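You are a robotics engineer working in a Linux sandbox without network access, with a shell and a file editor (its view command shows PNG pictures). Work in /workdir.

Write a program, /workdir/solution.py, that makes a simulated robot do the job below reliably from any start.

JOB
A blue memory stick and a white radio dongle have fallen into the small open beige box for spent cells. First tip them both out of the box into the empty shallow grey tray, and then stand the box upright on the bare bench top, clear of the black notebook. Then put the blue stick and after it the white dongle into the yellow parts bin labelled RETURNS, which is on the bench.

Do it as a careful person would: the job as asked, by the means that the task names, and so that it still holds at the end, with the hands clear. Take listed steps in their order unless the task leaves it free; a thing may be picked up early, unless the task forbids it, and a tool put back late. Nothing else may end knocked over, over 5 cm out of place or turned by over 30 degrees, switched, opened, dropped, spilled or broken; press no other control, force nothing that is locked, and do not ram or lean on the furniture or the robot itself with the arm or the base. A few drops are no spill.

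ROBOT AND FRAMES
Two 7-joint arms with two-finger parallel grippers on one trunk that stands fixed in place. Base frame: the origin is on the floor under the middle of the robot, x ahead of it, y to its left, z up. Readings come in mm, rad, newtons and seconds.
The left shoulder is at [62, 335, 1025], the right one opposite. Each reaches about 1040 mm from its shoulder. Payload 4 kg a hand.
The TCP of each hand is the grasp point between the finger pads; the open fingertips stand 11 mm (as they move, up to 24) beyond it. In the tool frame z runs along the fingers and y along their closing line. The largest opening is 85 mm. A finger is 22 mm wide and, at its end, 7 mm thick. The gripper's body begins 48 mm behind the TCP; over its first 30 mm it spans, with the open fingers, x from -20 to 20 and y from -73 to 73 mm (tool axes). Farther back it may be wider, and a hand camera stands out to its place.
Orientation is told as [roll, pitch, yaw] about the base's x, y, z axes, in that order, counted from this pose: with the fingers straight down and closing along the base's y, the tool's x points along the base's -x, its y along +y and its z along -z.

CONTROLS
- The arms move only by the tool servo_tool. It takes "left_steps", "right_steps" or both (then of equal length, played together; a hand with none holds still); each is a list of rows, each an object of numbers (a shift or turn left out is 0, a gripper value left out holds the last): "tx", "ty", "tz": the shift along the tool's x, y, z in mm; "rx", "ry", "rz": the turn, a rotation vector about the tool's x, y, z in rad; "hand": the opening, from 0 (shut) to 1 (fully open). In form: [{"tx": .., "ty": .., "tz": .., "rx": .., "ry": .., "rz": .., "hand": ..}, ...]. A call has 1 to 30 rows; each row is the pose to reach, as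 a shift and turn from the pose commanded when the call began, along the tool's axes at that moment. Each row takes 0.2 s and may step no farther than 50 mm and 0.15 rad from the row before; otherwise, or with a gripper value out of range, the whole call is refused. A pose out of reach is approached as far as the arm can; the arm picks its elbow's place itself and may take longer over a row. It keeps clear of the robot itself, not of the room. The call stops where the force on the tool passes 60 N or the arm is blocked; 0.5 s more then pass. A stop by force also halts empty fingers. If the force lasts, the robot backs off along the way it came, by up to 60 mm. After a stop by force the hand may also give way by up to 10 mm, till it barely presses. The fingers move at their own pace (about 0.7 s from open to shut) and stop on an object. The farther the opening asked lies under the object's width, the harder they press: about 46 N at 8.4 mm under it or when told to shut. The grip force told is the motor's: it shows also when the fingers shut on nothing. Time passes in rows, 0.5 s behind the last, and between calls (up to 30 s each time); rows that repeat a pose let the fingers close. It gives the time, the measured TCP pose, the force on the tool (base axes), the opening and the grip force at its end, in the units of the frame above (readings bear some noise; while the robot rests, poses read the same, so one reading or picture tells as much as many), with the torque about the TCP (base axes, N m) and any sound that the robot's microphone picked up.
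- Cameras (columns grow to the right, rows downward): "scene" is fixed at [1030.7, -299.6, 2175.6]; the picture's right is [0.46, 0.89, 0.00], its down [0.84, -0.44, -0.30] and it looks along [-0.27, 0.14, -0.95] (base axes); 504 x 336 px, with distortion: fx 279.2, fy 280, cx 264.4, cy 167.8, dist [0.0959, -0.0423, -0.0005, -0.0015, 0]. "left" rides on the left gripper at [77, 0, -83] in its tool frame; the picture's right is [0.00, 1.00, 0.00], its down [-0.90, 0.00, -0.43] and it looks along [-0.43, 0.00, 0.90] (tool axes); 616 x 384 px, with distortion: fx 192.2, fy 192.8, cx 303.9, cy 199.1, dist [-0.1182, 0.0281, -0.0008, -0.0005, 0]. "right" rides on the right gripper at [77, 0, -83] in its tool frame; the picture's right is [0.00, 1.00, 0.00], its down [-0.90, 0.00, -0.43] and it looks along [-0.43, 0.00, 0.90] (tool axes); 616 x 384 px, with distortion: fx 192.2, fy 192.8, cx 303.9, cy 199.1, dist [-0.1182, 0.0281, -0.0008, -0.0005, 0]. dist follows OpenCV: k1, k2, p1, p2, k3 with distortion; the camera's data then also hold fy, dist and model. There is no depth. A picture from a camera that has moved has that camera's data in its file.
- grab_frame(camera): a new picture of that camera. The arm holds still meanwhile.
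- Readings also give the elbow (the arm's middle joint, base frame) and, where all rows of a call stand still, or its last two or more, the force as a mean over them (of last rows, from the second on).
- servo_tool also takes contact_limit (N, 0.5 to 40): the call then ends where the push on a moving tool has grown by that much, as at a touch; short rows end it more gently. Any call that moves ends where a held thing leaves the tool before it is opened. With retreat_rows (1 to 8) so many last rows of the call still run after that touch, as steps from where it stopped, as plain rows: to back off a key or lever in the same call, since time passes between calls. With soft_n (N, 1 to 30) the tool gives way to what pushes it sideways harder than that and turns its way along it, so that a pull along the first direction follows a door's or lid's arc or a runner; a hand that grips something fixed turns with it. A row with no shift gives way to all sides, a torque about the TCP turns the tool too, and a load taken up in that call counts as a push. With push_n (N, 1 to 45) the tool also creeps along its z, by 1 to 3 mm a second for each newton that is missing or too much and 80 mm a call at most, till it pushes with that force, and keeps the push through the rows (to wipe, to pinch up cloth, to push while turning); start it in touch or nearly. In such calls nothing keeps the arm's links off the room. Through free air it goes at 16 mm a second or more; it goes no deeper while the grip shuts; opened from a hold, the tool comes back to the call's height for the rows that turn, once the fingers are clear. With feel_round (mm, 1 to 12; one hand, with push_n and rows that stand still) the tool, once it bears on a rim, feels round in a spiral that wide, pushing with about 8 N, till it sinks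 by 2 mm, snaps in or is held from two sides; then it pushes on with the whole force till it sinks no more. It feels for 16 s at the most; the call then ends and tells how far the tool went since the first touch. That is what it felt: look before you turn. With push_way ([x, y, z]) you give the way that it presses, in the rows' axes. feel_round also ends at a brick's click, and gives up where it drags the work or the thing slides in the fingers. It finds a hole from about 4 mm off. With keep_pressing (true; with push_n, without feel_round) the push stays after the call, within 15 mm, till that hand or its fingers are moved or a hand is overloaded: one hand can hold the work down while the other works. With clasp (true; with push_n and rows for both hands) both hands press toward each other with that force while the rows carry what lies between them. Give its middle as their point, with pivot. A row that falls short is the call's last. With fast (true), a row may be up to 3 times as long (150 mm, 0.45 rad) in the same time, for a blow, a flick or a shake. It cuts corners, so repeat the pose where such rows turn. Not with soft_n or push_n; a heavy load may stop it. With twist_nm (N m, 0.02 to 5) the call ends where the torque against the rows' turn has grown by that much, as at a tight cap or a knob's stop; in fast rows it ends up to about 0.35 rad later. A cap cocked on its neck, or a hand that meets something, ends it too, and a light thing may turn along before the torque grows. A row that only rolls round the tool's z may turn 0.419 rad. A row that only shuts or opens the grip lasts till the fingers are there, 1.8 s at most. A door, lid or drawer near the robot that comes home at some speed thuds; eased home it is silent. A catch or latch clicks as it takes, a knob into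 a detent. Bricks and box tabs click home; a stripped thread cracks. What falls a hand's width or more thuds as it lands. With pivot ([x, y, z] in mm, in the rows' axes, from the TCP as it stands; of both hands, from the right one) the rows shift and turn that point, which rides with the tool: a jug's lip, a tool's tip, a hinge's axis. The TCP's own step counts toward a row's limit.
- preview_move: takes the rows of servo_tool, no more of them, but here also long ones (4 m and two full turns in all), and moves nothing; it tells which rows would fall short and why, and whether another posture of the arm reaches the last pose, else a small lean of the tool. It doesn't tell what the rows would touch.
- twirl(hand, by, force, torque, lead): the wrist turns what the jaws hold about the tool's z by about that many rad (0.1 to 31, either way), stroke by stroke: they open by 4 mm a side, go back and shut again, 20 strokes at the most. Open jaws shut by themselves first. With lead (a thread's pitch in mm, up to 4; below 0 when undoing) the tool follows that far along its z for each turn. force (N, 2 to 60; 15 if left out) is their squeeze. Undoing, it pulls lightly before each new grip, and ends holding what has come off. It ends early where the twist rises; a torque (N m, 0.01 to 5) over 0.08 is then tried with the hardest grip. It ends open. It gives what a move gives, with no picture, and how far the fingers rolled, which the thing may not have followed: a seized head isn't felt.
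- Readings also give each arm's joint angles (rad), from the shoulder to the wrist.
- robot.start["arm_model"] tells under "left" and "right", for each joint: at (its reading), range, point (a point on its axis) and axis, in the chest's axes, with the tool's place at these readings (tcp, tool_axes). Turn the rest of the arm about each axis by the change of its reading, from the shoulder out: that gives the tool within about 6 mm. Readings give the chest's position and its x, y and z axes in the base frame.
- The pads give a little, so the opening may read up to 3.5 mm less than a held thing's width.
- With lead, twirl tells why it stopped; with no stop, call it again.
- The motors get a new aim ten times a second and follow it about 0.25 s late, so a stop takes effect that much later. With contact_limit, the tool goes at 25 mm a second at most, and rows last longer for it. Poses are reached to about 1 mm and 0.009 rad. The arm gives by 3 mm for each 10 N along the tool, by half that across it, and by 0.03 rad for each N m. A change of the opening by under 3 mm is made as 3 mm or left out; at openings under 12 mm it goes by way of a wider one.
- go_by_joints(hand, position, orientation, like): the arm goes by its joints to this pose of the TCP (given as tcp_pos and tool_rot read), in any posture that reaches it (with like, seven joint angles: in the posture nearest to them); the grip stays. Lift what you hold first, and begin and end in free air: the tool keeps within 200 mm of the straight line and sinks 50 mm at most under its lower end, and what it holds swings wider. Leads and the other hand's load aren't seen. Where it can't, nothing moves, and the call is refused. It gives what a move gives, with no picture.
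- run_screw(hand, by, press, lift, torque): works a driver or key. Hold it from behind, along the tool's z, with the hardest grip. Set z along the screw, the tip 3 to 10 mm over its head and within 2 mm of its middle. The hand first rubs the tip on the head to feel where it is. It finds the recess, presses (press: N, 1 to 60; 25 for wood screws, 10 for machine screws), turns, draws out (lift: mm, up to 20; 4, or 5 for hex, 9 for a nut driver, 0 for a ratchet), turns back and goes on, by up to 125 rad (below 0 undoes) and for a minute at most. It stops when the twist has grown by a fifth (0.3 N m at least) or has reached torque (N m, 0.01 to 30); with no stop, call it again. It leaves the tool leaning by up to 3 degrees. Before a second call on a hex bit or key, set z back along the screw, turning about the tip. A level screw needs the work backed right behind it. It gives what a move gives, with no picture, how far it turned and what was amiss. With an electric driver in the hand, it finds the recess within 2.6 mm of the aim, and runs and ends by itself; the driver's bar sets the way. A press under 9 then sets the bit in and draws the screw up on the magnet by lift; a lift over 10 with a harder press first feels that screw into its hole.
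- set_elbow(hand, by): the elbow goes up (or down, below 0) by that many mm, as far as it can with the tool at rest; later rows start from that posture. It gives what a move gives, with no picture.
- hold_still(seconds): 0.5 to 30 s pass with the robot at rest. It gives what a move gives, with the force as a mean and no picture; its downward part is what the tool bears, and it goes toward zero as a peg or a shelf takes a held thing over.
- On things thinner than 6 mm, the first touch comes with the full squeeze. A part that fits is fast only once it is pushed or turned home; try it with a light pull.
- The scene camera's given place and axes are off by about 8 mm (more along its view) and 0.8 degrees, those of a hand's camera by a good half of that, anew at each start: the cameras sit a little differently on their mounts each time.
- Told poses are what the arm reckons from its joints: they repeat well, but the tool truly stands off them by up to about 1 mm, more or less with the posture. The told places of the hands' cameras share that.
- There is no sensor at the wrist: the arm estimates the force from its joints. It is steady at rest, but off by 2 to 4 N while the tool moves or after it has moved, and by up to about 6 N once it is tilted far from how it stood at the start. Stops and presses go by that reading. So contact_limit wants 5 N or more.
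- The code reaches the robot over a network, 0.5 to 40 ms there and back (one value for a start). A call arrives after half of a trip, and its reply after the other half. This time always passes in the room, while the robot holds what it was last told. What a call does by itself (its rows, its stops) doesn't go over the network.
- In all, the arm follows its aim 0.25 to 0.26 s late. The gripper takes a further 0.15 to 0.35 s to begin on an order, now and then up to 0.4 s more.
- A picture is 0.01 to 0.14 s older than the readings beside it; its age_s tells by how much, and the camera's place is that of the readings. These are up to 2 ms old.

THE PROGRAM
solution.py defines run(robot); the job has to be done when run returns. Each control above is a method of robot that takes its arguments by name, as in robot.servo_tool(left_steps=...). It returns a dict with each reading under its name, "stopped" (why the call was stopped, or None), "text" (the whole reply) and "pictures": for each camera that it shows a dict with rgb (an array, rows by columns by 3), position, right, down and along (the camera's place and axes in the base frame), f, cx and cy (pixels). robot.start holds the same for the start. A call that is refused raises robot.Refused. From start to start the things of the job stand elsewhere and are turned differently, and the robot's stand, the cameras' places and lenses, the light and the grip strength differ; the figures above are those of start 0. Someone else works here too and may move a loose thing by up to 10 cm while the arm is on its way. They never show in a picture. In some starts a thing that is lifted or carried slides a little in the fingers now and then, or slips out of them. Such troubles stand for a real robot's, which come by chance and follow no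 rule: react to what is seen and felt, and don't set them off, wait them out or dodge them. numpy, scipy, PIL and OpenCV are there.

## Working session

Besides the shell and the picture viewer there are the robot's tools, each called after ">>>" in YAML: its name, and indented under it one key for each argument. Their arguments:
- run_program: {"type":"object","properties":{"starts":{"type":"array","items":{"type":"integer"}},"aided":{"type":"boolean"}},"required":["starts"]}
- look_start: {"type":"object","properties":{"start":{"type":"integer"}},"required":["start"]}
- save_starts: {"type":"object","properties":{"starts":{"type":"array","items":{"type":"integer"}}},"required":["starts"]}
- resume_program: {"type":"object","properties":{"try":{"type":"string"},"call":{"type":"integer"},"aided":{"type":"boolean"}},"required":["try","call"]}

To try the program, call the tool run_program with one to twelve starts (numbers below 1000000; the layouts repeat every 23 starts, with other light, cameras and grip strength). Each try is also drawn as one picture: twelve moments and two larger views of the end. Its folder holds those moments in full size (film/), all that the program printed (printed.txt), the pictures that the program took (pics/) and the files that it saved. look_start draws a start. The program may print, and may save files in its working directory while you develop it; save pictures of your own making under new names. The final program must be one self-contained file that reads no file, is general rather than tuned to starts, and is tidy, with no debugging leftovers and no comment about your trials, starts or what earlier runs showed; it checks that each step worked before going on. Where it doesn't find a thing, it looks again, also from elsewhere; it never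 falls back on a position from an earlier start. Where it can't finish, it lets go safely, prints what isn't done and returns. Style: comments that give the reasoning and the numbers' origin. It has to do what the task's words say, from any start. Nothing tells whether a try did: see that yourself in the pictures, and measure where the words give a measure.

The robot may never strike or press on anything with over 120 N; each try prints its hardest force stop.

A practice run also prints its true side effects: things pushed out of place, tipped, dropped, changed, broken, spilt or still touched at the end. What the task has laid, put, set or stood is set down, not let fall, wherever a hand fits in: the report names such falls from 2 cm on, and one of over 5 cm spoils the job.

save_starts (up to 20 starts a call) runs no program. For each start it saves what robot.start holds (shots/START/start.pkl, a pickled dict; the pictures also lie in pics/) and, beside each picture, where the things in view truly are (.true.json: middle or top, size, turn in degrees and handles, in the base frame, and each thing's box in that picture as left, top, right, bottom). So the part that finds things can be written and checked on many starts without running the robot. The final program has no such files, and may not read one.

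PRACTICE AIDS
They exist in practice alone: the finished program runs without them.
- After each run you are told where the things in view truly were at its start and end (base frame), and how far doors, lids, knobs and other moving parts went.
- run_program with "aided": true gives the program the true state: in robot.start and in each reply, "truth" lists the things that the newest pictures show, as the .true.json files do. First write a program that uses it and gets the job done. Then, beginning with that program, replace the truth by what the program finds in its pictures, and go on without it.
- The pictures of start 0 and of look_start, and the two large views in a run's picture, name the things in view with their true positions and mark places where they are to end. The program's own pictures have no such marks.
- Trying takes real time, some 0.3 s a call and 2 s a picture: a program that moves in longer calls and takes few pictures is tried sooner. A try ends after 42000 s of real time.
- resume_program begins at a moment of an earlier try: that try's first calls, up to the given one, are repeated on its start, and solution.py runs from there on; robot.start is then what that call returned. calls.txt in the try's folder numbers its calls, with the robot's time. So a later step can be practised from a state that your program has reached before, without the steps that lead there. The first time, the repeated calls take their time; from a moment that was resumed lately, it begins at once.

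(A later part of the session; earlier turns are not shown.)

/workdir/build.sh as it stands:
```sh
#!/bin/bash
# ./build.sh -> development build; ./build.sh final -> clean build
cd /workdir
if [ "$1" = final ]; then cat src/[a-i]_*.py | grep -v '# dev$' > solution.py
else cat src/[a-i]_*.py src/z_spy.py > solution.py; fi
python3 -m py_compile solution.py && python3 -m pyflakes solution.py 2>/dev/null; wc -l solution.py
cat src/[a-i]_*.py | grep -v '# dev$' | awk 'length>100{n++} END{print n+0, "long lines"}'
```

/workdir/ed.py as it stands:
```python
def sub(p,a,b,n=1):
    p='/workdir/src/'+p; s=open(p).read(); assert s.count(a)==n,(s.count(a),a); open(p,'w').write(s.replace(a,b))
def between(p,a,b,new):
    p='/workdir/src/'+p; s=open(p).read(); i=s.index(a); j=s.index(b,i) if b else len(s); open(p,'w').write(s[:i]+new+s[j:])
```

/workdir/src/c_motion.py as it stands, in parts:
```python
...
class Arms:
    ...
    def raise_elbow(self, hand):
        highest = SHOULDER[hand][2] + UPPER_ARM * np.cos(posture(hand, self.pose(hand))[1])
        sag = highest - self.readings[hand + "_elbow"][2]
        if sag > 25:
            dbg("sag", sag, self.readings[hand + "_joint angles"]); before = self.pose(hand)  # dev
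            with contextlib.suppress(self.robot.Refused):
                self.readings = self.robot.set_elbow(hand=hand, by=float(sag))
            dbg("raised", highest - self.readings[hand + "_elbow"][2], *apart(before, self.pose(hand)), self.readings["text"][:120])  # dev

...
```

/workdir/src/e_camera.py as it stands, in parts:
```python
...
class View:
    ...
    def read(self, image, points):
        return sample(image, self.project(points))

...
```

```bash
cd /workdir && python3 - <<'E'
from ed import *
sub('c_motion.py','''        if sag > 25:
''','''        if sag > 10:        # the reckoning is good to about 5 mm
''')
E
./build.sh final && python3 -c "
import ast,sys
src=open('solution.py').read(); ast.parse(src)
import solution; print('imports ok')" && grep -n -E "dbg|SPY|check\(|_tb|truth|open\(|# dev|pickle|start [0-9]|trial|earlier run" solution.py; cat src/e_camera.py | grep -v "# dev"
```

```text
1705 solution.py
0 long lines
imports ok


# ---------------------------------------------------------------------------------------------
# The hands' cameras
# ---------------------------------------------------------------------------------------------
WIDEST = 2.3        # tangent of the widest angle for which the lens model is trusted

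# Edges of the open gripper as its camera sees them, measured in the tool frame: start and end,
# with the brighter side on the left. The other half of the gripper is their mirror image.
GRIPPER_EDGES = np.array([
    [[11, 43.85, 4], [11, 43.85, -24]], [[-11, 42.85, -24], [-11, 42.85, 4]],       # pad's sides
    [[-6, 42.5, 9.8], [8, 42.5, 9.8]],                                              # pad's end
    [[11, 49.3, -24], [11, 49.3, -4]], [[11, 45, -27.3], [11, 48, -27.3]],          # finger
    [[11, 1, -51.4], [11, 7, -49.8]], [[11, 9, -49.6], [11, 14, -49.6]],            # palm
    [[10, 15.25, -49.5], [10, 15.25, -51.3]], [[10, 16.5, -51.8], [10, 19.5, -53.35]]])


class View:
    """A picture and the pose of the camera that took it."""

    def __init__(self, picture, pose):
        self.pose = pose
        self.focal = np.array([picture["f"], picture.get("fy", picture["f"])], float)
        self.centre = np.array([picture["cx"], picture["cy"]], float)
        self.lens = np.array(picture.get("dist", [0] * 5), float)
        self.rgb = np.asarray(picture["rgb"], np.float32)
        # Edges are judged on a log scale, which is the same in any light; the 8 keeps down the
        # grain of black things.
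        self.shade = np.log(self.rgb.mean(2) + 8)
        # 1 where the view is free. The border is not, so that nothing counts beyond it either.
        self.clear = np.pad(np.ones_like(self.shade[3:-3, 3:-3]), 3)

    def project(self, points):
        """Pixels of points; those behind the camera fall outside the picture."""
        local = (np.asarray(points, float) - self.pose[:3, 3]) @ self.pose[:3, :3]
        across = np.hypot(local[..., 0], local[..., 1])
        depth = np.maximum(local[..., 2], across / WIDEST + 1e-9)
        x, y = local[..., 0] / depth, local[..., 1] / depth
        k1, k2, p1, p2, k3 = self.lens
        r2 = x * x + y * y
        gain = 1 + r2 * (k1 + r2 * (k2 + r2 * k3))
        bent = [x * gain + 2 * p1 * x * y + p2 * (r2 + 2 * x * x),
                y * gain + 2 * p2 * x * y + p1 * (r2 + 2 * y * y)]
        return np.stack(bent, -1) * self.focal + self.centre

    def hide(self, points, margin):
        """Rules out what lies behind the hull of these points, and `margin` pixels round it."""
        hull = cv2.convexHull(self.project(points).round().astype(np.int32))
        cv2.fillConvexPoly(self.clear, hull, 0)
        cv2.polylines(self.clear, [hull], True, 0, 2 * margin)

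    def hide_hand(self, pose, opening):
        """Rules out the camera's own hand: the palm (from 45 mm back) and each finger."""
        own = hand_points(opening)
        own = own[(own[:, 2] > -85) & (np.abs(own[:, 0]) < 25)]
        palm = own[:, 2] < -45
        for part in (palm, own[:, 1] > 38 * palm, -own[:, 1] > 38 * palm):
            self.hide(apply(pose, own[part]), 4)

    def read(self, image, points):
        return sample(image, self.project(points))

    def sees(self, points):
        return self.read(self.clear, points) > 0.99

    def astride(self, image, edges, count, width):
        """The image's values `width` pixels to the left and to the right of `count` places on
        each edge, left and right as on a map, for one who walks along the edge."""
        share = (np.arange(count)[:, None] + 0.5) / count
        places = edges[:, :1] + share * (edges[:, 1:] - edges[:, :1])
        pixels = self.project(places)
        ahead = self.project(places + 0.01 * (edges[:, 1:] - edges[:, :1])) - pixels
        left = ahead[..., ::-1] * [1, -1] / (np.linalg.norm(ahead, axis=-1, keepdims=True) + 1e-9)
        return sample(image, np.array([pixels + width * left, pixels - width * left]))


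def sample(image, pixels):
    """The image's values at these pixels; 0 outside it."""
    rows = np.asarray(pixels, np.float32).reshape(-1, pixels.shape[-2], 2)
    values = cv2.remap(image, rows, None, cv2.INTER_LINEAR)
    return values.reshape(pixels.shape[:-1] + image.shape[2:])


def grid(middle, half, step):
    """Points of a level rectangle round `middle`, as a map with x along its rows."""
    x, y = np.meshgrid(*[np.arange(-h, h + step / 2, step) for h in np.broadcast_to(half, 2)])
    return np.stack([x, y, 0 * x], -1) + middle


def climb(score, steps, start=None, precision=0.02):
    """The numbers at which `score` is highest, and that score; `steps` are the first steps."""
    start = np.zeros(len(steps)) if start is None else start
    for scale in (1.0, 0.4):
        simplex = start + scale * np.vstack([np.zeros(len(steps)), np.diag(steps)])
        best = optimize.minimize(lambda x: -score(x), start, method="Nelder-Mead", options={
            "initial_simplex": simplex, "xatol": precision, "fatol": np.inf,
            "maxfev": 80 * len(steps)})
        start = best.x
    return best.x, -best.fun


def calibrate(pictures, told):
    """The camera's true pose in the tool frame, from the told one and from pictures taken with
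    the gripper open. In their mean the room fades and the gripper stands out as a target."""
    view = View(pictures[0], told)
    mean = np.mean([View(picture, told).shade for picture in pictures], 0)
    edges = np.vstack([GRIPPER_EDGES, GRIPPER_EDGES[:, ::-1] * [1, -1, 1]])
    pivot = shift(0, 0, -30)    # turning about the gripper's middle keeps shifts and turns apart

    def mount(x):
        return pivot @ nudge(np.r_[x[:3], x[3:] / 30]) @ inverse(pivot) @ told

    def contrast(x):
        view.pose = mount(x)
        left, right = view.astride(image, edges, 8, width)
        return np.mean(np.tanh((left - right) * (left * right > 0)))

    shifts = itertools.product(np.arange(-15, 16, 3.0), repeat=3)
    width, image = 3.0, cv2.GaussianBlur(mean, None, 2.0)
    best = max((np.r_[offset, 0, 0, 0] for offset in shifts), key=contrast)
    for width in (3.0, 1.5, 1.0, 1.0):
        image = cv2.GaussianBlur(mean, None, 0.6 * width)
        best, score = climb(contrast, [width / 2] * 3 + [width / 6] * 3, best)
    return mount(best), score
```

```bash
cd /workdir && cat src/f_things.py | grep -v "# dev"
```

```text
# ---------------------------------------------------------------------------------------------
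# Finding the bench, the tray, the box, the notebook and the bin. A search covers the level
# rectangle `middle` +- `half`, and gives a pose or None.
# ---------------------------------------------------------------------------------------------
def outline(size, inset, gap):
    """Points along the four straight sides of a thing's top, and their outward normals."""
    points, normals = [], []
    for along, across in ((0, 1), (1, 0)):
        for side in (-1, 1):
            span = size[along] / 2 - 7         # short of the rounded corners
            for place in np.linspace(-span, span, int(2 * span / gap)):
                normals.append(side * np.eye(3)[across])
                points.append(place * np.eye(3)[along] + [0, 0, size[2]]
                              + (size[across] / 2 - inset) * normals[-1])
    return np.array(points), np.array(normals)


def sharpness(view, points):
    """How finely a view shows level ground at these points: 1 at 300 mm straight below it."""
    offset = view.pose[:3, 3] - points
    return (view.sees(points) * 300 * offset[..., 2] / (offset ** 2).sum(-1)).astype(np.float32)


def bench_height(views, middle, half):
    """The height at which the views, redrawn on a level plane, agree best in their fine grain."""
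    def agreement(height):
        plane = grid([*middle, height], half, 3.0)
        grain = []
        for view in views:
            drawn = view.read(view.shade, plane)
            fine = cv2.GaussianBlur(drawn, None, 1) - cv2.GaussianBlur(drawn, None, 3)
            grain.append(np.tanh(fine / 0.01) * view.sees(plane))
        return sum((a * b).mean() for a, b in itertools.combinations(grain, 2))
    return max(np.arange(820.0, 1000.0, 3.0), key=agreement)


def rectangles(views, size, foot, middle, half, count):
    """The poses at which the outline of a thing's top shows best, each with the share of it."""
    step = 2.0
    plane = grid([*middle, foot + size[2]], np.add(half, size[0] * 0.6), step)
    field, total = 0, 0.3
    for view in views:
        rise_y, rise_x = np.gradient(cv2.GaussianBlur(view.read(view.shade, plane), None, 0.8))
        # Squared, a gradient is the same for edges of either sign and for both sides of a line,
        # while those of clutter cancel out. Above 2 % a step, a stronger edge counts no more.
        squared = (rise_x + 1j * rise_y) ** 2
        weight = cv2.erode(sharpness(view, plane), np.ones((5, 5))) ** 2
        field, total = field + weight * squared / (np.abs(squared) + 0.02 ** 2), total + weight
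    spectrum = fft.fft2(field / total, [fft.next_fast_len(n) for n in plane.shape[:2]])
    points, normals = outline(size, 1.0, 1.0)
    yaws = np.arange(0, 180, 250 / size[0])         # a step moves the corners by about 2 mm
    scores = []
    for yaw in yaws:
        column, row = (apply(turn("z", yaw), points)[:, :2] / step).round().astype(int).T
        pattern = np.zeros(spectrum.shape, np.complex64)
        np.add.at(pattern, (row, column), (apply(turn("z", yaw), normals) @ [1, 1j, 0]) ** 2)
        score = fft.ifft2(spectrum * fft.fft2(pattern).conj()).real / len(points)
        scores.append(score[:plane.shape[0], :plane.shape[1]].astype(np.float32))
    best, turned = np.max(scores, 0), yaws[np.argmax(scores, 0)]
    best[(np.abs(plane[..., :2] - middle) > half).any(-1)] = 0
    peaks = np.argwhere((best == ndimage.maximum_filter(best, 9)) & (best > 0))
    return [(level(*plane[r, c, :2], foot, turned[r, c]), best[r, c])
            for r, c in sorted(peaks, key=lambda peak: -best[tuple(peak)])[:count]]


def fit_rim(views, size, pose, reach=5, leaning=False):
    """The pose near this one at which a thin bright rim shows best, and how well (0 to 1)."""
    points, normals = outline(size, 1.2, 3.0)
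    probes = np.array([points, points - 3 * normals, points + 3 * normals])
    images = [cv2.merge([cv2.GaussianBlur(view.shade, None, 0.7), view.clear]) for view in views]
    top = shift(z=size[2])

    def moved(x):
        """x holds three shifts, the yaw and perhaps two leans, the turns as arcs at 50 mm."""
        leans = x[4:] if leaning else np.zeros(2)
        return pose @ top @ nudge(np.r_[x[:3], leans / 50, x[3] / 50]) @ inverse(top)

    def match(x):
        seen = np.array([v.read(image, apply(moved(x), probes)) for v, image in zip(views, images)])
        (rim, inner, outer), weight = seen[..., 0].transpose(1, 0, 2), seen[..., 1].min(1) ** 8
        ridge = (np.tanh((rim - inner) / 0.15) + np.tanh((rim - outer) / 0.15)) / 2
        return (ridge * weight).sum() / max(weight.sum(), len(points) / 2)

    count = 6 if leaning else 4
    shifts = itertools.product(*[np.arange(-most, most + 1, 2.5) for most in (reach, reach, 5)])
    start = max((np.r_[offset, np.zeros(count - 3)] for offset in shifts), key=match)
    best, score = climb(match, [1.5] * count, start)
    return moved(best), score


def fit_back_wall(view, pose):
    """The box's pose, and how well it shows (0 to 1), from a close view of its back wall. The
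    box may have slid by up to 44 mm in the plane of the pads, and swung a little."""
    x, y, z = BOX / [2, 2, 1]
    # Foot and corners are rounded, so the outline lies a little within the box's size.
    foot, rim = [[-x, y - 8, 2], [-x, 8 - y, 2]], [[-x, 8 - y, z], [-x, y - 8, z]]
    side = np.array([[5 - x, y - 1.1, z - 6], [5 - x, y - 1.1, 6]])
    edges = np.array([foot, side, rim, side[::-1] * [1, -1, 1]])
    image = cv2.GaussianBlur(np.log(view.rgb + 8), None, 1.0)
    middle = shift(-x, 0, z / 2)

    def moved(change):
        six = [change[0], 0, change[1], 0, np.radians(change[2]), 0]
        return pose @ middle @ nudge(six) @ inverse(middle)

    def match(changes, width=2.0):
        """The wall differs from what lies outside its edges, and is even within them."""
        placed = np.vstack([apply(moved(change), edges) for change in changes])
        (inner, outer), (deeper, _) = (view.astride(image, placed, 10, k * width) for k in (1, 3))
        step, rest = (np.linalg.norm(inner - other, axis=-1) for other in (outer, deeper))
        score = (np.tanh(step / 0.4) - np.tanh(rest / 1.5)).reshape(len(changes), -1).mean(1)
        return score - (np.asarray(changes)[:, 2] / 15) ** 2

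    shifts = np.arange(-44, 45, 2.0)
    changes = np.array(list(itertools.product(shifts, shifts, [0])))
    changes = changes[changes[:, :2] @ pose[2, [0, 2]] < 8]     # it slides down, not up
    fits = [climb(lambda change: match([change])[0], [1.5, 1.5, 2], start)
            for start in changes[np.argsort(-match(changes, 3.0))[:5]]]
    best, score = max(fits, key=lambda fit: fit[1])
    return moved(best), score


def tint(views, points, bench):
    """The log colour at these points against that of the bench round them, less the bin."""
    around = grid([*points.mean(0)[:2], bench], 170, 10).reshape(-1, 3)
    ratios = [np.zeros((0, 3))]
    for view in views:
        grey = view.read(yellowness(view), around) < -0.99
        if grey.any():
            usual = np.median(view.read(view.rgb, around)[grey], 0)
            colours = view.read(view.rgb, points)[view.sees(points)]
            ratios.append(np.log((colours + 8) / (usual + 8)))
    ratios = np.vstack(ratios)
    return np.median(ratios, 0) if len(ratios) else np.zeros(3)


def find_tray(views, bench, middle, half):
    """The tray's floor is a plain grey, about a third lighter than the bench."""
    found = []
    for pose, share in rectangles(views, TRAY, bench, middle, half, 4):
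        floor = grid([0, 0, TRAY_FLOOR], TRAY[:2] / 2 - 15, 5).reshape(-1, 3)
        colour = tint(views, apply(pose, floor), bench)
        if share > 0.3 and -0.1 < colour.mean() < 0.65 and np.ptp(colour) < 0.2:
            pose, rim = fit_rim(views, TRAY, pose, 10)
            found.append((share + rim - abs(colour.mean() - 0.3), pose))
    score, pose = max(found, key=lambda f: f[0], default=(0, None))
    return pose if score > 0.55 else None


def find_box(views, bench, middle, half):
    """The box by its bright rim: on the bench, on the notebook, or leaning on some edge."""
    found = [fit_rim(views, BOX, pose) for foot in (bench, bench + NOTEBOOK[2])
             for pose, _ in rectangles(views, BOX, foot, middle, half, 2)]
    if not found:
        return None
    pose, score = max(found, key=lambda f: f[1])
    # The freedom to lean gains about 0.01 on a level rim, and 0.1 or more on a leaning one.
    leaning, better = fit_rim(views, BOX, pose, leaning=True)
    if better > score + 0.04 and leaning[2, 2] < np.cos(np.radians(4)):
        pose, score = leaning, better
    return pose if score > 0.42 else None


def find_notebook(views, bench, middle, half):
    """The notebook is hardly darker than the bench, but of a warmer hue."""
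    warmths = [np.log((view.rgb[..., 0] + 8) / (view.rgb[..., 2] + 8)) for view in views]
    images = [cv2.merge([cv2.GaussianBlur(warmth, None, 2), view.clear])
              for view, warmth in zip(views, warmths)]
    points, normals = outline(NOTEBOOK, 0, 5)
    found = []
    for pose, share in rectangles(views, NOTEBOOK, bench, middle, half, 16):
        probes = apply(pose, [points - 8 * normals, points + 8 * normals])
        seen = np.array([view.read(image, probes) for view, image in zip(views, images)])
        (inner, outer), weight = seen[..., 0].transpose(1, 0, 2), seen[..., 1].min(1)
        warmer = (np.tanh((inner - outer) / 0.03) * weight).sum() / (weight.sum() + 1)
        found.append((share + warmer, pose))
    score, pose = max(found, key=lambda f: f[0], default=(0, None))
    return pose if score > 0.6 else None


def bin_faces():
    """The outlines of the bin's floor and walls, cut fine enough to follow the lens's bending.
    The bin narrows by 4 mm a side toward its foot."""
    x, y, z = BIN / [2, 2, 1] - [1, 0.5, 0]
    left = np.array([[4 - x, y - 4, 0], [x - 4, y - 4, 0], [x, y, z], [2 - x, y, z],
                     [-x, y - 2, BIN_FRONT]])
    right = left * [1, -1, 1]
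    faces = [left, right] + [np.array([left[i], left[j], right[j], right[i]])
                             for i, j in ((0, 1), (1, 2), (4, 0))]
    return [np.linspace(f, np.roll(f, -1, 0), 8, False, axis=1).reshape(-1, 3) for f in faces]


def yellowness(view):
    """1 on yellow and on what yellow encloses, -1 elsewhere, and 0 where the view is blocked."""
    red, green, blue = cv2.GaussianBlur(view.rgb, None, 0.8).transpose(2, 0, 1)
    # This share is about 0.55 on the bin, 0.25 on cardboard and 0 on grey things.
    yellow = (np.minimum(red, green) - blue) / (np.maximum(red, green) + 20) > 0.33
    return np.where(ndimage.binary_fill_holes(yellow), view.clear, -view.clear)


def fit_bin(views, guesses):
    """The pose, near one of the guesses, at which the bin's shape covers most that is yellow and
    least that is not. With it come that gain and the area covered, both in pixels."""
    images, faces = [yellowness(view) for view in views], bin_faces()

    def cover(pose):
        gain = area = 0.0
        for view, image in zip(views, images):
            mask = np.zeros(image.shape, np.uint8)
            for face in faces:
                sixteenths = (16 * view.project(apply(pose, face))).astype(np.int32)
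                cv2.fillPoly(mask, [sixteenths], 1, cv2.LINE_8, 4)
            gain += cv2.countNonZero(mask) * cv2.mean(image, mask)[0]
            area += cv2.countNonZero(mask) * cv2.mean(view.clear, mask)[0]
        return gain, area

    def refined(guess):
        def moved(x):
            return guess @ level(x[0], x[1], 0, x[2])
        return moved(climb(lambda x: cover(moved(x))[0], [12, 12, 8], precision=0.3)[0])

    pose = max(map(refined, guesses), key=cover)
    return pose, *cover(pose)


def find_bin(views, bench, middle, half):
    """Space inside the bin looks yellow from everywhere; that gives a first guess of its place."""
    planes = [grid([*middle, bench + z], np.add(half, 140), 4) for z in (5, 60)]
    votes = np.array([view.read(yellowness(view), np.array(planes)) for view in views])
    blobs, count = ndimage.label(votes.sum((0, 1)) > 0.6 * np.abs(votes).sum((0, 1)) + 0.5)
    if not count:
        return None
    place = planes[0][blobs == 1 + np.argmax(np.bincount(blobs.ravel())[1:])].mean(0)
    pose, gain, area = fit_bin(views, [level(*place[:2], bench, yaw) for yaw in range(0, 360, 45)])
    return pose if gain > max(0.85 * area, 4000) else None


def bare_bench(views, bench, notebook):
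    """A map of the bench round the notebook: its points, and each one's distance from anything
    that is not bare bench. Bare bench is even in at least a quarter of the views (the patterns of
    glare move from view to view), and it adjoins the notebook, unlike the floor or other tables."""
    step = 1.5
    plane = grid([*notebook[:2, 3], bench], (330, 480), step)
    even = seen = 0
    for view in views:
        drawn = cv2.GaussianBlur(view.read(view.shade, plane), None, 1.2)
        usable = cv2.erode(sharpness(view, plane), np.ones((9, 9))) > 0.2
        slope = ndimage.maximum_filter(np.hypot(*np.gradient(drawn)), 3)
        even, seen = even + usable * (slope < 0.028), seen + usable
    marks, _ = ndimage.label(4 * even <= seen, np.ones((3, 3)))
    specks = np.bincount(marks.ravel()) < 60
    off_notebook = gaps(plane, [block(notebook, NOTEBOOK)])
    free = ((marks == 0) | specks[marks]) & (off_notebook > 3)
    room = ndimage.distance_transform_edt(np.pad(free, 1))[1:-1, 1:-1] * step
    areas, _ = ndimage.label(room > 20)
    adjoining = np.isin(areas, areas[(areas > 0) & (off_notebook < 30)])
    return plane, room * (ndimage.distance_transform_edt(~adjoining) * step < 20)
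```

>>> run_program:
  starts: [97,98,99,100,101,102,103,104,105,106,107,108]

```text
start 97: the program ran to its end; ended at 329 s after 187 calls; force stops 0; side effects: none; picture: runs/025_start97/film.png
truly, at the start (base frame, mm): spent cell box middle [530.0, 200.0, 953.0], turned 0.0 degrees; flashed board tray middle [578.0, -31.0, 917.0], turned -14.0 degrees; bench top top [680.0, -90.0, 910.0], turned -90.0 degrees; parts bin middle [460.0, -375.0, 972.0], turned 26.0 degrees; radio dongle middle [526.0, 200.0, 939.0], turned -90.0 degrees; notebook middle [540.0, 210.0, 916.0], turned -90.0 degrees; case lid middle [695.0, -150.0, 945.0], turned -90.0 degrees
truly, at the end (base frame, mm): spent cell box middle [498.0, 397.0, 940.0], turned -89.0 degrees; flashed board tray middle [578.0, -31.0, 917.0], turned -14.0 degrees; bench top top [680.0, -90.0, 910.0], turned -90.0 degrees; memory stick middle [438.0, -368.0, 918.0], turned 156.0 degrees; parts bin middle [460.0, -375.0, 972.0], turned 26.0 degrees; radio dongle middle [499.0, -406.0, 918.0], turned 76.0 degrees; microfibre cloth middle [613.0, 658.0, 921.0], its own corners [[503.0, 751.0, 922.0], [518.0, 554.0, 921.0], [716.0, 568.0, 921.0], [701.0, 765.0, 921.0]], 100% lying open; soldering iron middle [720.0, -571.0, 949.0], turned -90.0 degrees; iron rest middle [720.0, -588.0, 937.0], turned -90.0 degrees; mug middle [800.0, 590.0, 967.0], turned 110.0 degrees; radio board middle [732.0, 442.0, 918.0], turned -88.0 degrees
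truly, parts that move: flash button slides from 0 (shut) to 2 (open) mm: -0 at the start, -0 to -0 on the way, -0 at the end; start button slides from 0 (shut) to 2 (open) mm: -0 at the start, -0 to -0 on the way, -0 at the end; sweep button slides from 0 (shut) to 2 (open) mm: -0 at the start, -0 to -0 on the way, -0 at the end; analyser switch turns from -12 (shut) to 12 (open) degrees: -12 at the start, -12 to -12 on the way, -12 at the end
The job is done.

start 98: the program ran to its end; ended at 318 s after 181 calls; force stops 0; side effects: none; picture: runs/025_start98/film.png
truly, at the start (base frame, mm): spent cell box middle [480.0, 200.0, 953.0], turned 0.0 degrees; flashed board tray middle [530.0, -42.0, 917.0], turned 95.0 degrees; bench top top [630.0, -90.0, 910.0], turned -90.0 degrees; memory stick middle [478.0, 200.0, 931.0], turned -90.0 degrees; parts bin middle [441.0, -273.0, 972.0], turned 64.0 degrees; radio dongle middle [476.0, 200.0, 939.0], turned -90.0 degrees; notebook middle [490.0, 210.0, 916.0], turned -90.0 degrees; case lid middle [645.0, -150.0, 945.0], turned -90.0 degrees; field case middle [645.0, -150.0, 927.0], turned -90.0 degrees
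truly, at the end (base frame, mm): spent cell box middle [484.0, 395.0, 940.0], turned 90.0 degrees; flashed board tray middle [529.0, -42.0, 917.0], turned 96.0 degrees; bench top top [630.0, -90.0, 910.0], turned -90.0 degrees; memory stick middle [509.0, -282.0, 918.0], turned -65.0 degrees; parts bin middle [441.0, -273.0, 972.0], turned 64.0 degrees; radio dongle middle [418.0, -283.0, 918.0], turned -165.0 degrees; microfibre cloth middle [563.0, 658.0, 921.0], its own corners [[453.0, 751.0, 922.0], [468.0, 554.0, 921.0], [666.0, 568.0, 921.0], [651.0, 765.0, 921.0]], 100% lying open; soldering iron middle [670.0, -571.0, 949.0], turned -90.0 degrees; iron rest middle [670.0, -588.0, 937.0], turned -90.0 degrees; mug middle [750.0, 590.0, 967.0], turned 110.0 degrees; radio board middle [682.0, 442.0, 918.0], turned -88.0 degrees; iron cord middle [732.0, -506.0, 917.0]; blank board tray middle [710.0, 405.0, 917.0], turned -90.0 degrees; radio board middle [682.0, 368.0, 918.0], turned -93.0 degrees; radio board middle [739.0, 442.0, 918.0], turned -89.0 degrees
truly, parts that move: flash button slides from 0 (shut) to 2 (open) mm: -0 at the start, -0 to -0 on the way, -0 at the end; start button slides from 0 (shut) to 2 (open) mm: -0 at the start, -0 to -0 on the way, -0 at the end; sweep button slides from 0 (shut) to 2 (open) mm: -0 at the start, -0 to -0 on the way, -0 at the end; analyser switch turns from -12 (shut) to 12 (open) degrees: -12 at the start, -12 to -12 on the way, -12 at the end
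The job is done.

start 99: the program ran to its end; ended at 369 s after 201 calls; force stops 0; side effects: none; picture: runs/025_start99/film.png
truly, at the start (base frame, mm): spent cell box middle [480.0, 250.0, 953.0], turned 0.0 degrees; flashed board tray middle [511.0, 2.0, 917.0], turned -145.0 degrees; bench top top [630.0, -40.0, 910.0], turned -90.0 degrees; parts bin middle [446.0, -203.0, 972.0], turned -94.0 degrees; radio dongle middle [476.0, 250.0, 939.0], turned -90.0 degrees; notebook middle [490.0, 260.0, 916.0], turned -90.0 degrees; case lid middle [645.0, -100.0, 945.0], turned -90.0 degrees; field case middle [645.0, -100.0, 927.0], turned -90.0 degrees; pen middle [630.0, 80.0, 915.0], turned -78.0 degrees; battery lead middle [685.0, 56.0, 934.0]; antenna middle [769.0, -23.0, 1042.0], turned -84.0 degrees
truly, at the end (base frame, mm): spent cell box middle [485.0, 445.0, 940.0], turned 60.0 degrees; flashed board tray middle [511.0, 2.0, 917.0], turned -145.0 degrees; bench top top [630.0, -40.0, 910.0], turned -90.0 degrees; memory stick middle [380.0, -216.0, 923.0], turned 178.0 degrees; parts bin middle [446.0, -203.0, 972.0], turned -94.0 degrees; radio dongle middle [460.0, -182.0, 918.0], turned -147.0 degrees; microfibre cloth middle [563.0, 708.0, 921.0], its own corners [[453.0, 801.0, 922.0], [468.0, 604.0, 921.0], [666.0, 618.0, 921.0], [651.0, 815.0, 921.0]], 100% lying open; soldering iron middle [670.0, -521.0, 949.0], turned -90.0 degrees; iron rest middle [670.0, -538.0, 937.0], turned -90.0 degrees; radio board middle [682.0, 492.0, 918.0], turned -88.0 degrees; mug middle [750.0, 640.0, 967.0], turned 110.0 degrees; radio board middle [682.0, 418.0, 918.0], turned -93.0 degrees; blank board tray middle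 [710.0, 455.0, 917.0], turned -90.0 degrees; radio board middle [739.0, 492.0, 918.0], turned -89.0 degrees; iron cord middle [732.0, -456.0, 917.0]; notebook middle [490.0, 260.0, 916.0], turned -90.0 degrees
truly, parts that move: flash button slides from 0 (shut) to 2 (open) mm: -0 at the start, -0 to -0 on the way, -0 at the end; start button slides from 0 (shut) to 2 (open) mm: -0 at the start, -0 to -0 on the way, -0 at the end; sweep button slides from 0 (shut) to 2 (open) mm: -0 at the start, -0 to -0 on the way, -0 at the end; analyser switch turns from -12 (shut) to 12 (open) degrees: -12 at the start, -12 to -12 on the way, -12 at the end; mode dial turns from -55 (shut) to 55 (open) degrees: -55 at the start, -55 to -55 on the way, -55 at the end
Setback: the dongle slipped out of the fingers.
The job is done.

start 100: the program ran to its end; ended at 323 s after 186 calls; force stops 0; side effects: none; picture: runs/025_start100/film.png
truly, at the start (base frame, mm): spent cell box middle [480.0, 200.0, 953.0], turned 0.0 degrees; flashed board tray middle [425.0, -103.0, 917.0], turned -49.0 degrees; bench top top [630.0, -90.0, 910.0], turned -90.0 degrees; memory stick middle [478.0, 200.0, 931.0], turned -90.0 degrees; parts bin middle [441.0, -365.0, 972.0], turned 143.0 degrees; radio dongle middle [476.0, 200.0, 939.0], turned -90.0 degrees; notebook middle [490.0, 210.0, 916.0], turned -90.0 degrees; case lid middle [645.0, -150.0, 945.0], turned -90.0 degrees; field case middle [645.0, -150.0, 927.0], turned -90.0 degrees
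truly, at the end (base frame, mm): spent cell box middle [449.0, 398.0, 940.0], turned -90.0 degrees; flashed board tray middle [425.0, -103.0, 917.0], turned -49.0 degrees; bench top top [630.0, -90.0, 910.0], turned -90.0 degrees; memory stick middle [472.0, -356.0, 918.0], turned 94.0 degrees; parts bin middle [441.0, -365.0, 972.0], turned 143.0 degrees; radio dongle middle [456.0, -403.0, 918.0], turned -62.0 degrees; microfibre cloth middle [563.0, 658.0, 921.0], its own corners [[453.0, 751.0, 922.0], [468.0, 554.0, 921.0], [666.0, 568.0, 921.0], [651.0, 765.0, 921.0]], 100% lying open; soldering iron middle [670.0, -571.0, 949.0], turned -90.0 degrees; iron rest middle [670.0, -588.0, 937.0], turned -90.0 degrees; mug middle [750.0, 590.0, 967.0], turned 110.0 degrees; radio board middle [682.0, 442.0, 918.0], turned -88.0 degrees; iron cord middle [732.0, -506.0, 917.0]; blank board tray middle [710.0, 405.0, 917.0], turned -90.0 degrees; radio board middle [682.0, 368.0, 918.0], turned -93.0 degrees; radio board middle [739.0, 442.0, 918.0], turned -89.0 degrees
truly, parts that move: flash button slides from 0 (shut) to 2 (open) mm: -0 at the start, -0 to -0 on the way, -0 at the end
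The job is done.

start 101: the program ran to its end; ended at 387 s after 207 calls; force stops 0; side effects: none; picture: runs/025_start101/film.png
truly, at the start (base frame, mm): spent cell box middle [480.0, 150.0, 953.0], turned 0.0 degrees; flashed board tray middle [412.0, -52.0, 917.0], turned -118.0 degrees; bench top top [630.0, -140.0, 910.0], turned -90.0 degrees; parts bin middle [446.0, -484.0, 972.0], turned 23.0 degrees; radio dongle middle [476.0, 150.0, 939.0], turned -90.0 degrees; notebook middle [490.0, 160.0, 916.0], turned -90.0 degrees; case lid middle [645.0, -200.0, 945.0], turned -90.0 degrees; field case middle [645.0, -200.0, 927.0], turned -90.0 degrees; pen middle [630.0, -20.0, 915.0], turned -78.0 degrees
truly, at the end (base frame, mm): spent cell box middle [484.0, 347.0, 940.0], turned -90.0 degrees; flashed board tray middle [412.0, -52.0, 917.0], turned -118.0 degrees; bench top top [630.0, -140.0, 910.0], turned -90.0 degrees; memory stick middle [489.0, -535.0, 918.0], turned 74.0 degrees; parts bin middle [446.0, -484.0, 972.0], turned 23.0 degrees; radio dongle middle [421.0, -516.0, 918.0], turned 178.0 degrees; microfibre cloth middle [563.0, 608.0, 921.0], its own corners [[453.0, 701.0, 922.0], [468.0, 504.0, 921.0], [666.0, 518.0, 921.0], [651.0, 715.0, 921.0]], 100% lying open; soldering iron middle [670.0, -621.0, 949.0], turned -90.0 degrees; iron rest middle [670.0, -638.0, 937.0], turned -90.0 degrees; mug middle [750.0, 540.0, 967.0], turned 110.0 degrees; iron cord middle [732.0, -556.0, 917.0]; radio board middle [682.0, 392.0, 918.0], turned -88.0 degrees
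truly, parts that move: laptop backspace key slides from 0 (shut) to 2 (open) mm: -0 at the start, -0 to -0 on the way, -0 at the end; laptop delete key slides from 0 (shut) to 2 (open) mm: -0 at the start, -0 to -0 on the way, -0 at the end; flash button slides from 0 (shut) to 2 (open) mm: -0 at the start, -0 to -0 on the way, -0 at the end; sweep button slides from 0 (shut) to 2 (open) mm: -0 at the start, -0 to -0 on the way, -0 at the end; start button slides from 0 (shut) to 2 (open) mm: -0 at the start, -0 to -0 on the way, -0 at the end
The job is done.

start 102: the program ran to its end; ended at 330 s after 188 calls; force stops 0; side effects: none; picture: runs/025_start102/film.png
truly, at the start (base frame, mm): spent cell box middle [530.0, 250.0, 953.0], turned 0.0 degrees; flashed board tray middle [513.0, 59.0, 917.0], turned -63.0 degrees; bench top top [680.0, -40.0, 910.0], turned -90.0 degrees; memory stick middle [528.0, 250.0, 931.0], turned -90.0 degrees; parts bin middle [480.0, -159.0, 972.0], turned -106.0 degrees; radio dongle middle [526.0, 250.0, 939.0], turned -90.0 degrees; notebook middle [540.0, 260.0, 916.0], turned -90.0 degrees; case lid middle [695.0, -100.0, 945.0], turned -90.0 degrees; field case middle [695.0, -100.0, 927.0], turned -90.0 degrees
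truly, at the end (base frame, mm): spent cell box middle [497.0, 447.0, 940.0], turned -75.0 degrees; flashed board tray middle [513.0, 59.0, 917.0], turned -63.0 degrees; bench top top [680.0, -40.0, 910.0], turned -90.0 degrees; memory stick middle [452.0, -171.0, 918.0], turned -172.0 degrees; parts bin middle [480.0, -159.0, 972.0], turned -106.0 degrees; radio dongle middle [506.0, -142.0, 918.0], turned 139.0 degrees; microfibre cloth middle [613.0, 708.0, 921.0], its own corners [[503.0, 801.0, 922.0], [518.0, 604.0, 921.0], [716.0, 618.0, 921.0], [701.0, 815.0, 921.0]], 100% lying open; soldering iron middle [720.0, -521.0, 949.0], turned -90.0 degrees; iron rest middle [720.0, -538.0, 937.0], turned -90.0 degrees; radio board middle [732.0, 492.0, 918.0], turned -88.0 degrees; mug middle [800.0, 640.0, 967.0], turned 110.0 degrees; radio board middle [732.0, 418.0, 918.0], turned -93.0 degrees
truly, parts that move: flash button slides from 0 (shut) to 2 (open) mm: -0 at the start, -0 to -0 on the way, -0 at the end; start button slides from 0 (shut) to 2 (open) mm: -0 at the start, -0 to -0 on the way, -0 at the end; sweep button slides from 0 (shut) to 2 (open) mm: -0 at the start, -0 to -0 on the way, -0 at the end; top bench drawer slides from 0 (shut) to 380 (open) mm: 0 at the start, 0 to 0 on the way, 0 at the end; analyser switch turns from -12 (shut) to 12 (open) degrees: -12 at the start, -12 to -12 on the way, -12 at the end
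The job is done.

start 103: the program ran to its end; ended at 367 s after 206 calls; force stops 0; side effects: none; picture: runs/025_start103/film.png
truly, at the start (base frame, mm): spent cell box middle [480.0, 200.0, 953.0], turned 0.0 degrees; flashed board tray middle [508.0, 47.0, 917.0], turned 149.0 degrees; bench top top [630.0, -90.0, 910.0], turned -90.0 degrees; parts bin middle [499.0, -203.0, 972.0], turned -179.0 degrees; radio dongle middle [476.0, 200.0, 939.0], turned -90.0 degrees; notebook middle [490.0, 210.0, 916.0], turned -90.0 degrees; case lid middle [645.0, -150.0, 945.0], turned -90.0 degrees; field case middle [645.0, -150.0, 927.0], turned -90.0 degrees
truly, at the end (base frame, mm): spent cell box middle [465.0, 396.0, 940.0], turned -90.0 degrees; flashed board tray middle [508.0, 47.0, 917.0], turned 149.0 degrees; bench top top [630.0, -90.0, 910.0], turned -90.0 degrees; memory stick middle [461.0, -179.0, 918.0], turned 156.0 degrees; parts bin middle [499.0, -203.0, 972.0], turned -179.0 degrees; radio dongle middle [519.0, -218.0, 918.0], turned 131.0 degrees; microfibre cloth middle [563.0, 658.0, 921.0], its own corners [[453.0, 751.0, 922.0], [468.0, 554.0, 921.0], [666.0, 568.0, 921.0], [651.0, 765.0, 921.0]], 100% lying open; soldering iron middle [670.0, -571.0, 949.0], turned -90.0 degrees; iron rest middle [670.0, -588.0, 937.0], turned -90.0 degrees; mug middle [750.0, 590.0, 967.0], turned 110.0 degrees; radio board middle [682.0, 442.0, 918.0], turned -88.0 degrees; iron cord middle [732.0, -506.0, 917.0]; blank board tray middle [710.0, 405.0, 917.0], turned -90.0 degrees; radio board middle [682.0, 368.0, 918.0], turned -93.0 degrees; radio board middle [739.0, 442.0, 918.0], turned -89.0 degrees
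truly, parts that move: flash button slides from 0 (shut) to 2 (open) mm: -0 at the start, -0 to -0 on the way, -0 at the end; start button slides from 0 (shut) to 2 (open) mm: -0 at the start, -0 to -0 on the way, -0 at the end; analyser switch turns from -12 (shut) to 12 (open) degrees: -12 at the start, -12 to -12 on the way, -12 at the end; sweep button slides from 0 (shut) to 2 (open) mm: -0 at the start, -0 to -0 on the way, -0 at the end; mode dial turns from -55 (shut) to 55 (open) degrees: -55 at the start, -55 to -55 on the way, -55 at the end
Setback: the box slipped out of the fingers.
The job is done.

start 104: the program ran to its end; ended at 343 s after 186 calls; force stops 0; side effects: none; picture: runs/025_start104/film.png
truly, at the start (base frame, mm): spent cell box middle [580.0, 200.0, 953.0], turned 0.0 degrees; flashed board tray middle [576.0, -18.0, 917.0], turned -63.0 degrees; bench top top [730.0, -90.0, 910.0], turned -90.0 degrees; parts bin middle [546.0, -385.0, 972.0], turned -137.0 degrees; radio dongle middle [576.0, 200.0, 939.0], turned -90.0 degrees; notebook middle [590.0, 210.0, 916.0], turned -90.0 degrees
truly, at the end (base frame, mm): spent cell box middle [620.0, 395.0, 940.0], turned -75.0 degrees; flashed board tray middle [576.0, -18.0, 917.0], turned -63.0 degrees; bench top top [730.0, -90.0, 910.0], turned -90.0 degrees; memory stick middle [543.0, -360.0, 918.0], turned -7.0 degrees; parts bin middle [546.0, -385.0, 972.0], turned -137.0 degrees; radio dongle middle [507.0, -392.0, 918.0], turned -162.0 degrees; microfibre cloth middle [663.0, 658.0, 921.0], its own corners [[553.0, 751.0, 922.0], [568.0, 554.0, 921.0], [766.0, 568.0, 921.0], [751.0, 765.0, 921.0]], 100% lying open; soldering iron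 middle [770.0, -571.0, 949.0], turned -90.0 degrees; iron rest middle [770.0, -588.0, 937.0], turned -90.0 degrees
truly, parts that move: flash button slides from 0 (shut) to 2 (open) mm: -0 at the start, -0 to -0 on the way, -0 at the end; start button slides from 0 (shut) to 2 (open) mm: -0 at the start, -0 to -0 on the way, -0 at the end; sweep button slides from 0 (shut) to 2 (open) mm: -0 at the start, -0 to -0 on the way, -0 at the end; analyser switch turns from -12 (shut) to 12 (open) degrees: -12 at the start, -12 to -12 on the way, -12 at the end; jig lid turns from 0 (shut) to 100 (open) degrees: -0 at the start, -0 to -0 on the way, -0 at the end
The job is done.

start 105: the program ran to its end; ended at 517 s after 282 calls; force stops 0; side effects: none; picture: runs/025_start105/film.png
truly, at the start (base frame, mm): spent cell box middle [480.0, 150.0, 953.0], turned 0.0 degrees; flashed board tray middle [469.0, -36.0, 917.0], turned 60.0 degrees; bench top top [630.0, -140.0, 910.0], turned -90.0 degrees; parts bin middle [470.0, -453.0, 972.0], turned 45.0 degrees; radio dongle middle [476.0, 150.0, 939.0], turned -90.0 degrees; notebook middle [490.0, 160.0, 916.0], turned -90.0 degrees; case lid middle [645.0, -200.0, 945.0], turned -90.0 degrees; field case middle [645.0, -200.0, 927.0], turned -90.0 degrees; pen middle [630.0, -20.0, 915.0], turned -78.0 degrees
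truly, at the end (base frame, mm): spent cell box middle [467.0, 345.0, 940.0], turned -90.0 degrees; flashed board tray middle [471.0, -36.0, 917.0], turned 60.0 degrees; bench top top [630.0, -140.0, 910.0], turned -90.0 degrees; memory stick middle [478.0, -395.0, 918.0], turned 164.0 degrees; parts bin middle [471.0, -451.0, 972.0], turned 45.0 degrees; radio dongle middle [504.0, -509.0, 918.0], turned -5.0 degrees; microfibre cloth middle [563.0, 608.0, 921.0], its own corners [[453.0, 701.0, 922.0], [468.0, 504.0, 921.0], [666.0, 518.0, 921.0], [651.0, 715.0, 921.0]], 100% lying open; soldering iron middle [670.0, -621.0, 949.0], turned -90.0 degrees; iron rest middle [670.0, -638.0, 937.0], turned -90.0 degrees; mug middle [750.0, 540.0, 967.0], turned 110.0 degrees; iron cord middle [732.0, -556.0, 917.0]; laptop enter key middle [533.0, 953.0, 948.0], slid to -0.0 (shut 0.0, open 2.0); laptop backspace key middle [570.0, 951.0, 948.0], slid to -0.0 (shut 0.0, open 2.0); radio board middle [682.0, 392.0, 918.0], turned -88.0 degrees
truly, parts that move: laptop enter key slides from 0 (shut) to 2 (open) mm: -0 at the start, -0 to -0 on the way, -0 at the end; laptop backspace key slides from 0 (shut) to 2 (open) mm: -0 at the start, -0 to -0 on the way, -0 at the end; laptop delete key slides from 0 (shut) to 2 (open) mm: -0 at the start, -0 to -0 on the way, -0 at the end; start button slides from 0 (shut) to 2 (open) mm: -0 at the start, -0 to -0 on the way, -0 at the end; sweep button slides from 0 (shut) to 2 (open) mm: -0 at the start, -0 to -0 on the way, -0 at the end; analyser switch turns from -12 (shut) to 12 (open) degrees: -12 at the start, -12 to -12 on the way, -12 at the end; flash button slides from 0 (shut) to 2 (open) mm: -0 at the start, -0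 to -0 on the way, -0 at the end
Setback: the stick slipped out of the fingers.
Setback: the stick slipped out of the fingers.
Setback: the stick has not come down where it should.
Setback: the stick has not come down where it should.
Setback: the stick slipped out of the fingers.
The job is done.

start 106: the program ran to its end; ended at 340 s after 189 calls; force stops 0; side effects: none; picture: runs/025_start106/film.png
truly, at the start (base frame, mm): spent cell box middle [580.0, 250.0, 953.0], turned 0.0 degrees; flashed board tray middle [560.0, 38.0, 917.0], turned -25.0 degrees; bench top top [730.0, -40.0, 910.0], turned -90.0 degrees; parts bin middle [515.0, -348.0, 972.0], turned -147.0 degrees; radio dongle middle [576.0, 250.0, 939.0], turned -90.0 degrees; notebook middle [590.0, 260.0, 916.0], turned -90.0 degrees
truly, at the end (base frame, mm): spent cell box middle [548.0, 445.0, 940.0], turned -75.0 degrees; flashed board tray middle [560.0, 38.0, 917.0], turned -25.0 degrees; bench top top [730.0, -40.0, 910.0], turned -90.0 degrees; memory stick middle [521.0, -316.0, 918.0], turned -82.0 degrees; parts bin middle [515.0, -348.0, 972.0], turned -147.0 degrees; radio dongle middle [489.0, -368.0, 918.0], turned -122.0 degrees; microfibre cloth middle [663.0, 708.0, 921.0], its own corners [[553.0, 801.0, 922.0], [568.0, 604.0, 921.0], [766.0, 618.0, 921.0], [751.0, 815.0, 921.0]], 100% lying open; soldering iron middle [770.0, -521.0, 949.0], turned -90.0 degrees; iron rest middle [770.0, -538.0, 937.0], turned -90.0 degrees
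truly, parts that move: flash button slides from 0 (shut) to 2 (open) mm: -0 at the start, -0 to -0 on the way, -0 at the end; start button slides from 0 (shut) to 2 (open) mm: -0 at the start, -0 to -0 on the way, -0 at the end; sweep button slides from 0 (shut) to 2 (open) mm: -0 at the start, -0 to -0 on the way, -0 at the end; analyser switch turns from -12 (shut) to 12 (open) degrees: -12 at the start, -12 to -12 on the way, -12 at the end
The job is done.

start 107: the program ran to its end; ended at 453 s after 232 calls; force stops 0; side effects: none; picture: runs/025_start107/film.png
truly, at the start (base frame, mm): spent cell box middle [530.0, 200.0, 953.0], turned 0.0 degrees; flashed board tray middle [541.0, -50.0, 917.0], turned -118.0 degrees; bench top top [680.0, -90.0, 910.0], turned -90.0 degrees; memory stick middle [528.0, 200.0, 931.0], turned -90.0 degrees; parts bin middle [512.0, -297.0, 972.0], turned 81.0 degrees; radio dongle middle [526.0, 200.0, 939.0], turned -90.0 degrees; notebook middle [540.0, 210.0, 916.0], turned -90.0 degrees
truly, at the end (base frame, mm): spent cell box middle [512.0, 396.0, 940.0], turned -75.0 degrees; flashed board tray middle [541.0, -50.0, 917.0], turned -117.0 degrees; bench top top [680.0, -90.0, 910.0], turned -90.0 degrees; memory stick middle [556.0, -283.0, 918.0], turned -163.0 degrees; parts bin middle [512.0, -297.0, 972.0], turned 81.0 degrees; radio dongle middle [543.0, -335.0, 918.0], turned -124.0 degrees; microfibre cloth middle [613.0, 658.0, 921.0], its own corners [[503.0, 751.0, 922.0], [518.0, 554.0, 921.0], [716.0, 568.0, 921.0], [701.0, 765.0, 921.0]], 100% lying open; soldering iron middle [720.0, -571.0, 949.0], turned -90.0 degrees; iron rest middle [720.0, -588.0, 937.0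], turned -90.0 degrees; mug middle [800.0, 590.0, 967.0], turned 110.0 degrees; radio board middle [732.0, 442.0, 918.0], turned -88.0 degrees
truly, parts that move: flash button slides from 0 (shut) to 2 (open) mm: -0 at the start, -0 to -0 on the way, -0 at the end; start button slides from 0 (shut) to 2 (open) mm: -0 at the start, -0 to -0 on the way, -0 at the end; sweep button slides from 0 (shut) to 2 (open) mm: -0 at the start, -0 to -0 on the way, -0 at the end
The job is done.

start 108: the program ran to its end; ended at 329 s after 185 calls; force stops 0; side effects: none; picture: runs/025_start108/film.png
truly, at the start (base frame, mm): spent cell box middle [480.0, 150.0, 953.0], turned 0.0 degrees; flashed board tray middle [501.0, -3.0, 917.0], turned 37.0 degrees; bench top top [630.0, -140.0, 910.0], turned -90.0 degrees; parts bin middle [448.0, -234.0, 972.0], turned 38.0 degrees; radio dongle middle [476.0, 150.0, 939.0], turned -90.0 degrees; notebook middle [490.0, 160.0, 916.0], turned -90.0 degrees; case lid middle [645.0, -200.0, 945.0], turned -90.0 degrees; pen middle [630.0, -20.0, 915.0], turned -78.0 degrees; field case middle [645.0, -200.0, 927.0], turned -90.0 degrees; battery lead middle [685.0, -44.0, 934.0]
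truly, at the end (base frame, mm): spent cell box middle [486.0, 322.0, 940.0], turned -91.0 degrees; flashed board tray middle [501.0, -3.0, 917.0], turned 37.0 degrees; bench top top [630.0, -140.0, 910.0], turned -90.0 degrees; memory stick middle [481.0, -242.0, 918.0], turned 89.0 degrees; parts bin middle [448.0, -234.0, 972.0], turned 38.0 degrees; radio dongle middle [435.0, -188.0, 918.0], turned 169.0 degrees; microfibre cloth middle [563.0, 608.0, 921.0], its own corners [[453.0, 701.0, 922.0], [468.0, 504.0, 921.0], [666.0, 518.0, 921.0], [651.0, 715.0, 921.0]], 100% lying open; soldering iron middle [670.0, -621.0, 949.0], turned -90.0 degrees; iron rest middle [670.0, -638.0, 937.0], turned -90.0 degrees; mug middle [750.0, 540.0, 967.0], turned 110.0 degrees; iron cord middle [732.0, -556.0, 917.0]; radio board middle [682.0, 392.0, 918.0], turned -88.0 degrees
truly, parts that move: laptop enter key slides from 0 (shut) to 2 (open) mm: -0 at the start, -0 to -0 on the way, -0 at the end; laptop backspace key slides from 0 (shut) to 2 (open) mm: -0 at the start, -0 to -0 on the way, -0 at the end; laptop delete key slides from 0 (shut) to 2 (open) mm: -0 at the start, -0 to -0 on the way, -0 at the end; flash button slides from 0 (shut) to 2 (open) mm: -0 at the start, -0 to -0 on the way, -0 at the end; start button slides from 0 (shut) to 2 (open) mm: -0 at the start, -0 to -0 on the way, -0 at the end; analyser switch turns from -12 (shut) to 12 (open) degrees: -12 at the start, -12 to -12 on the way, -12 at the end; sweep button slides from 0 (shut) to 2 (open) mm: -0 at the start, -0 to -0 on the way, -0 at the end
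The job is done.
```

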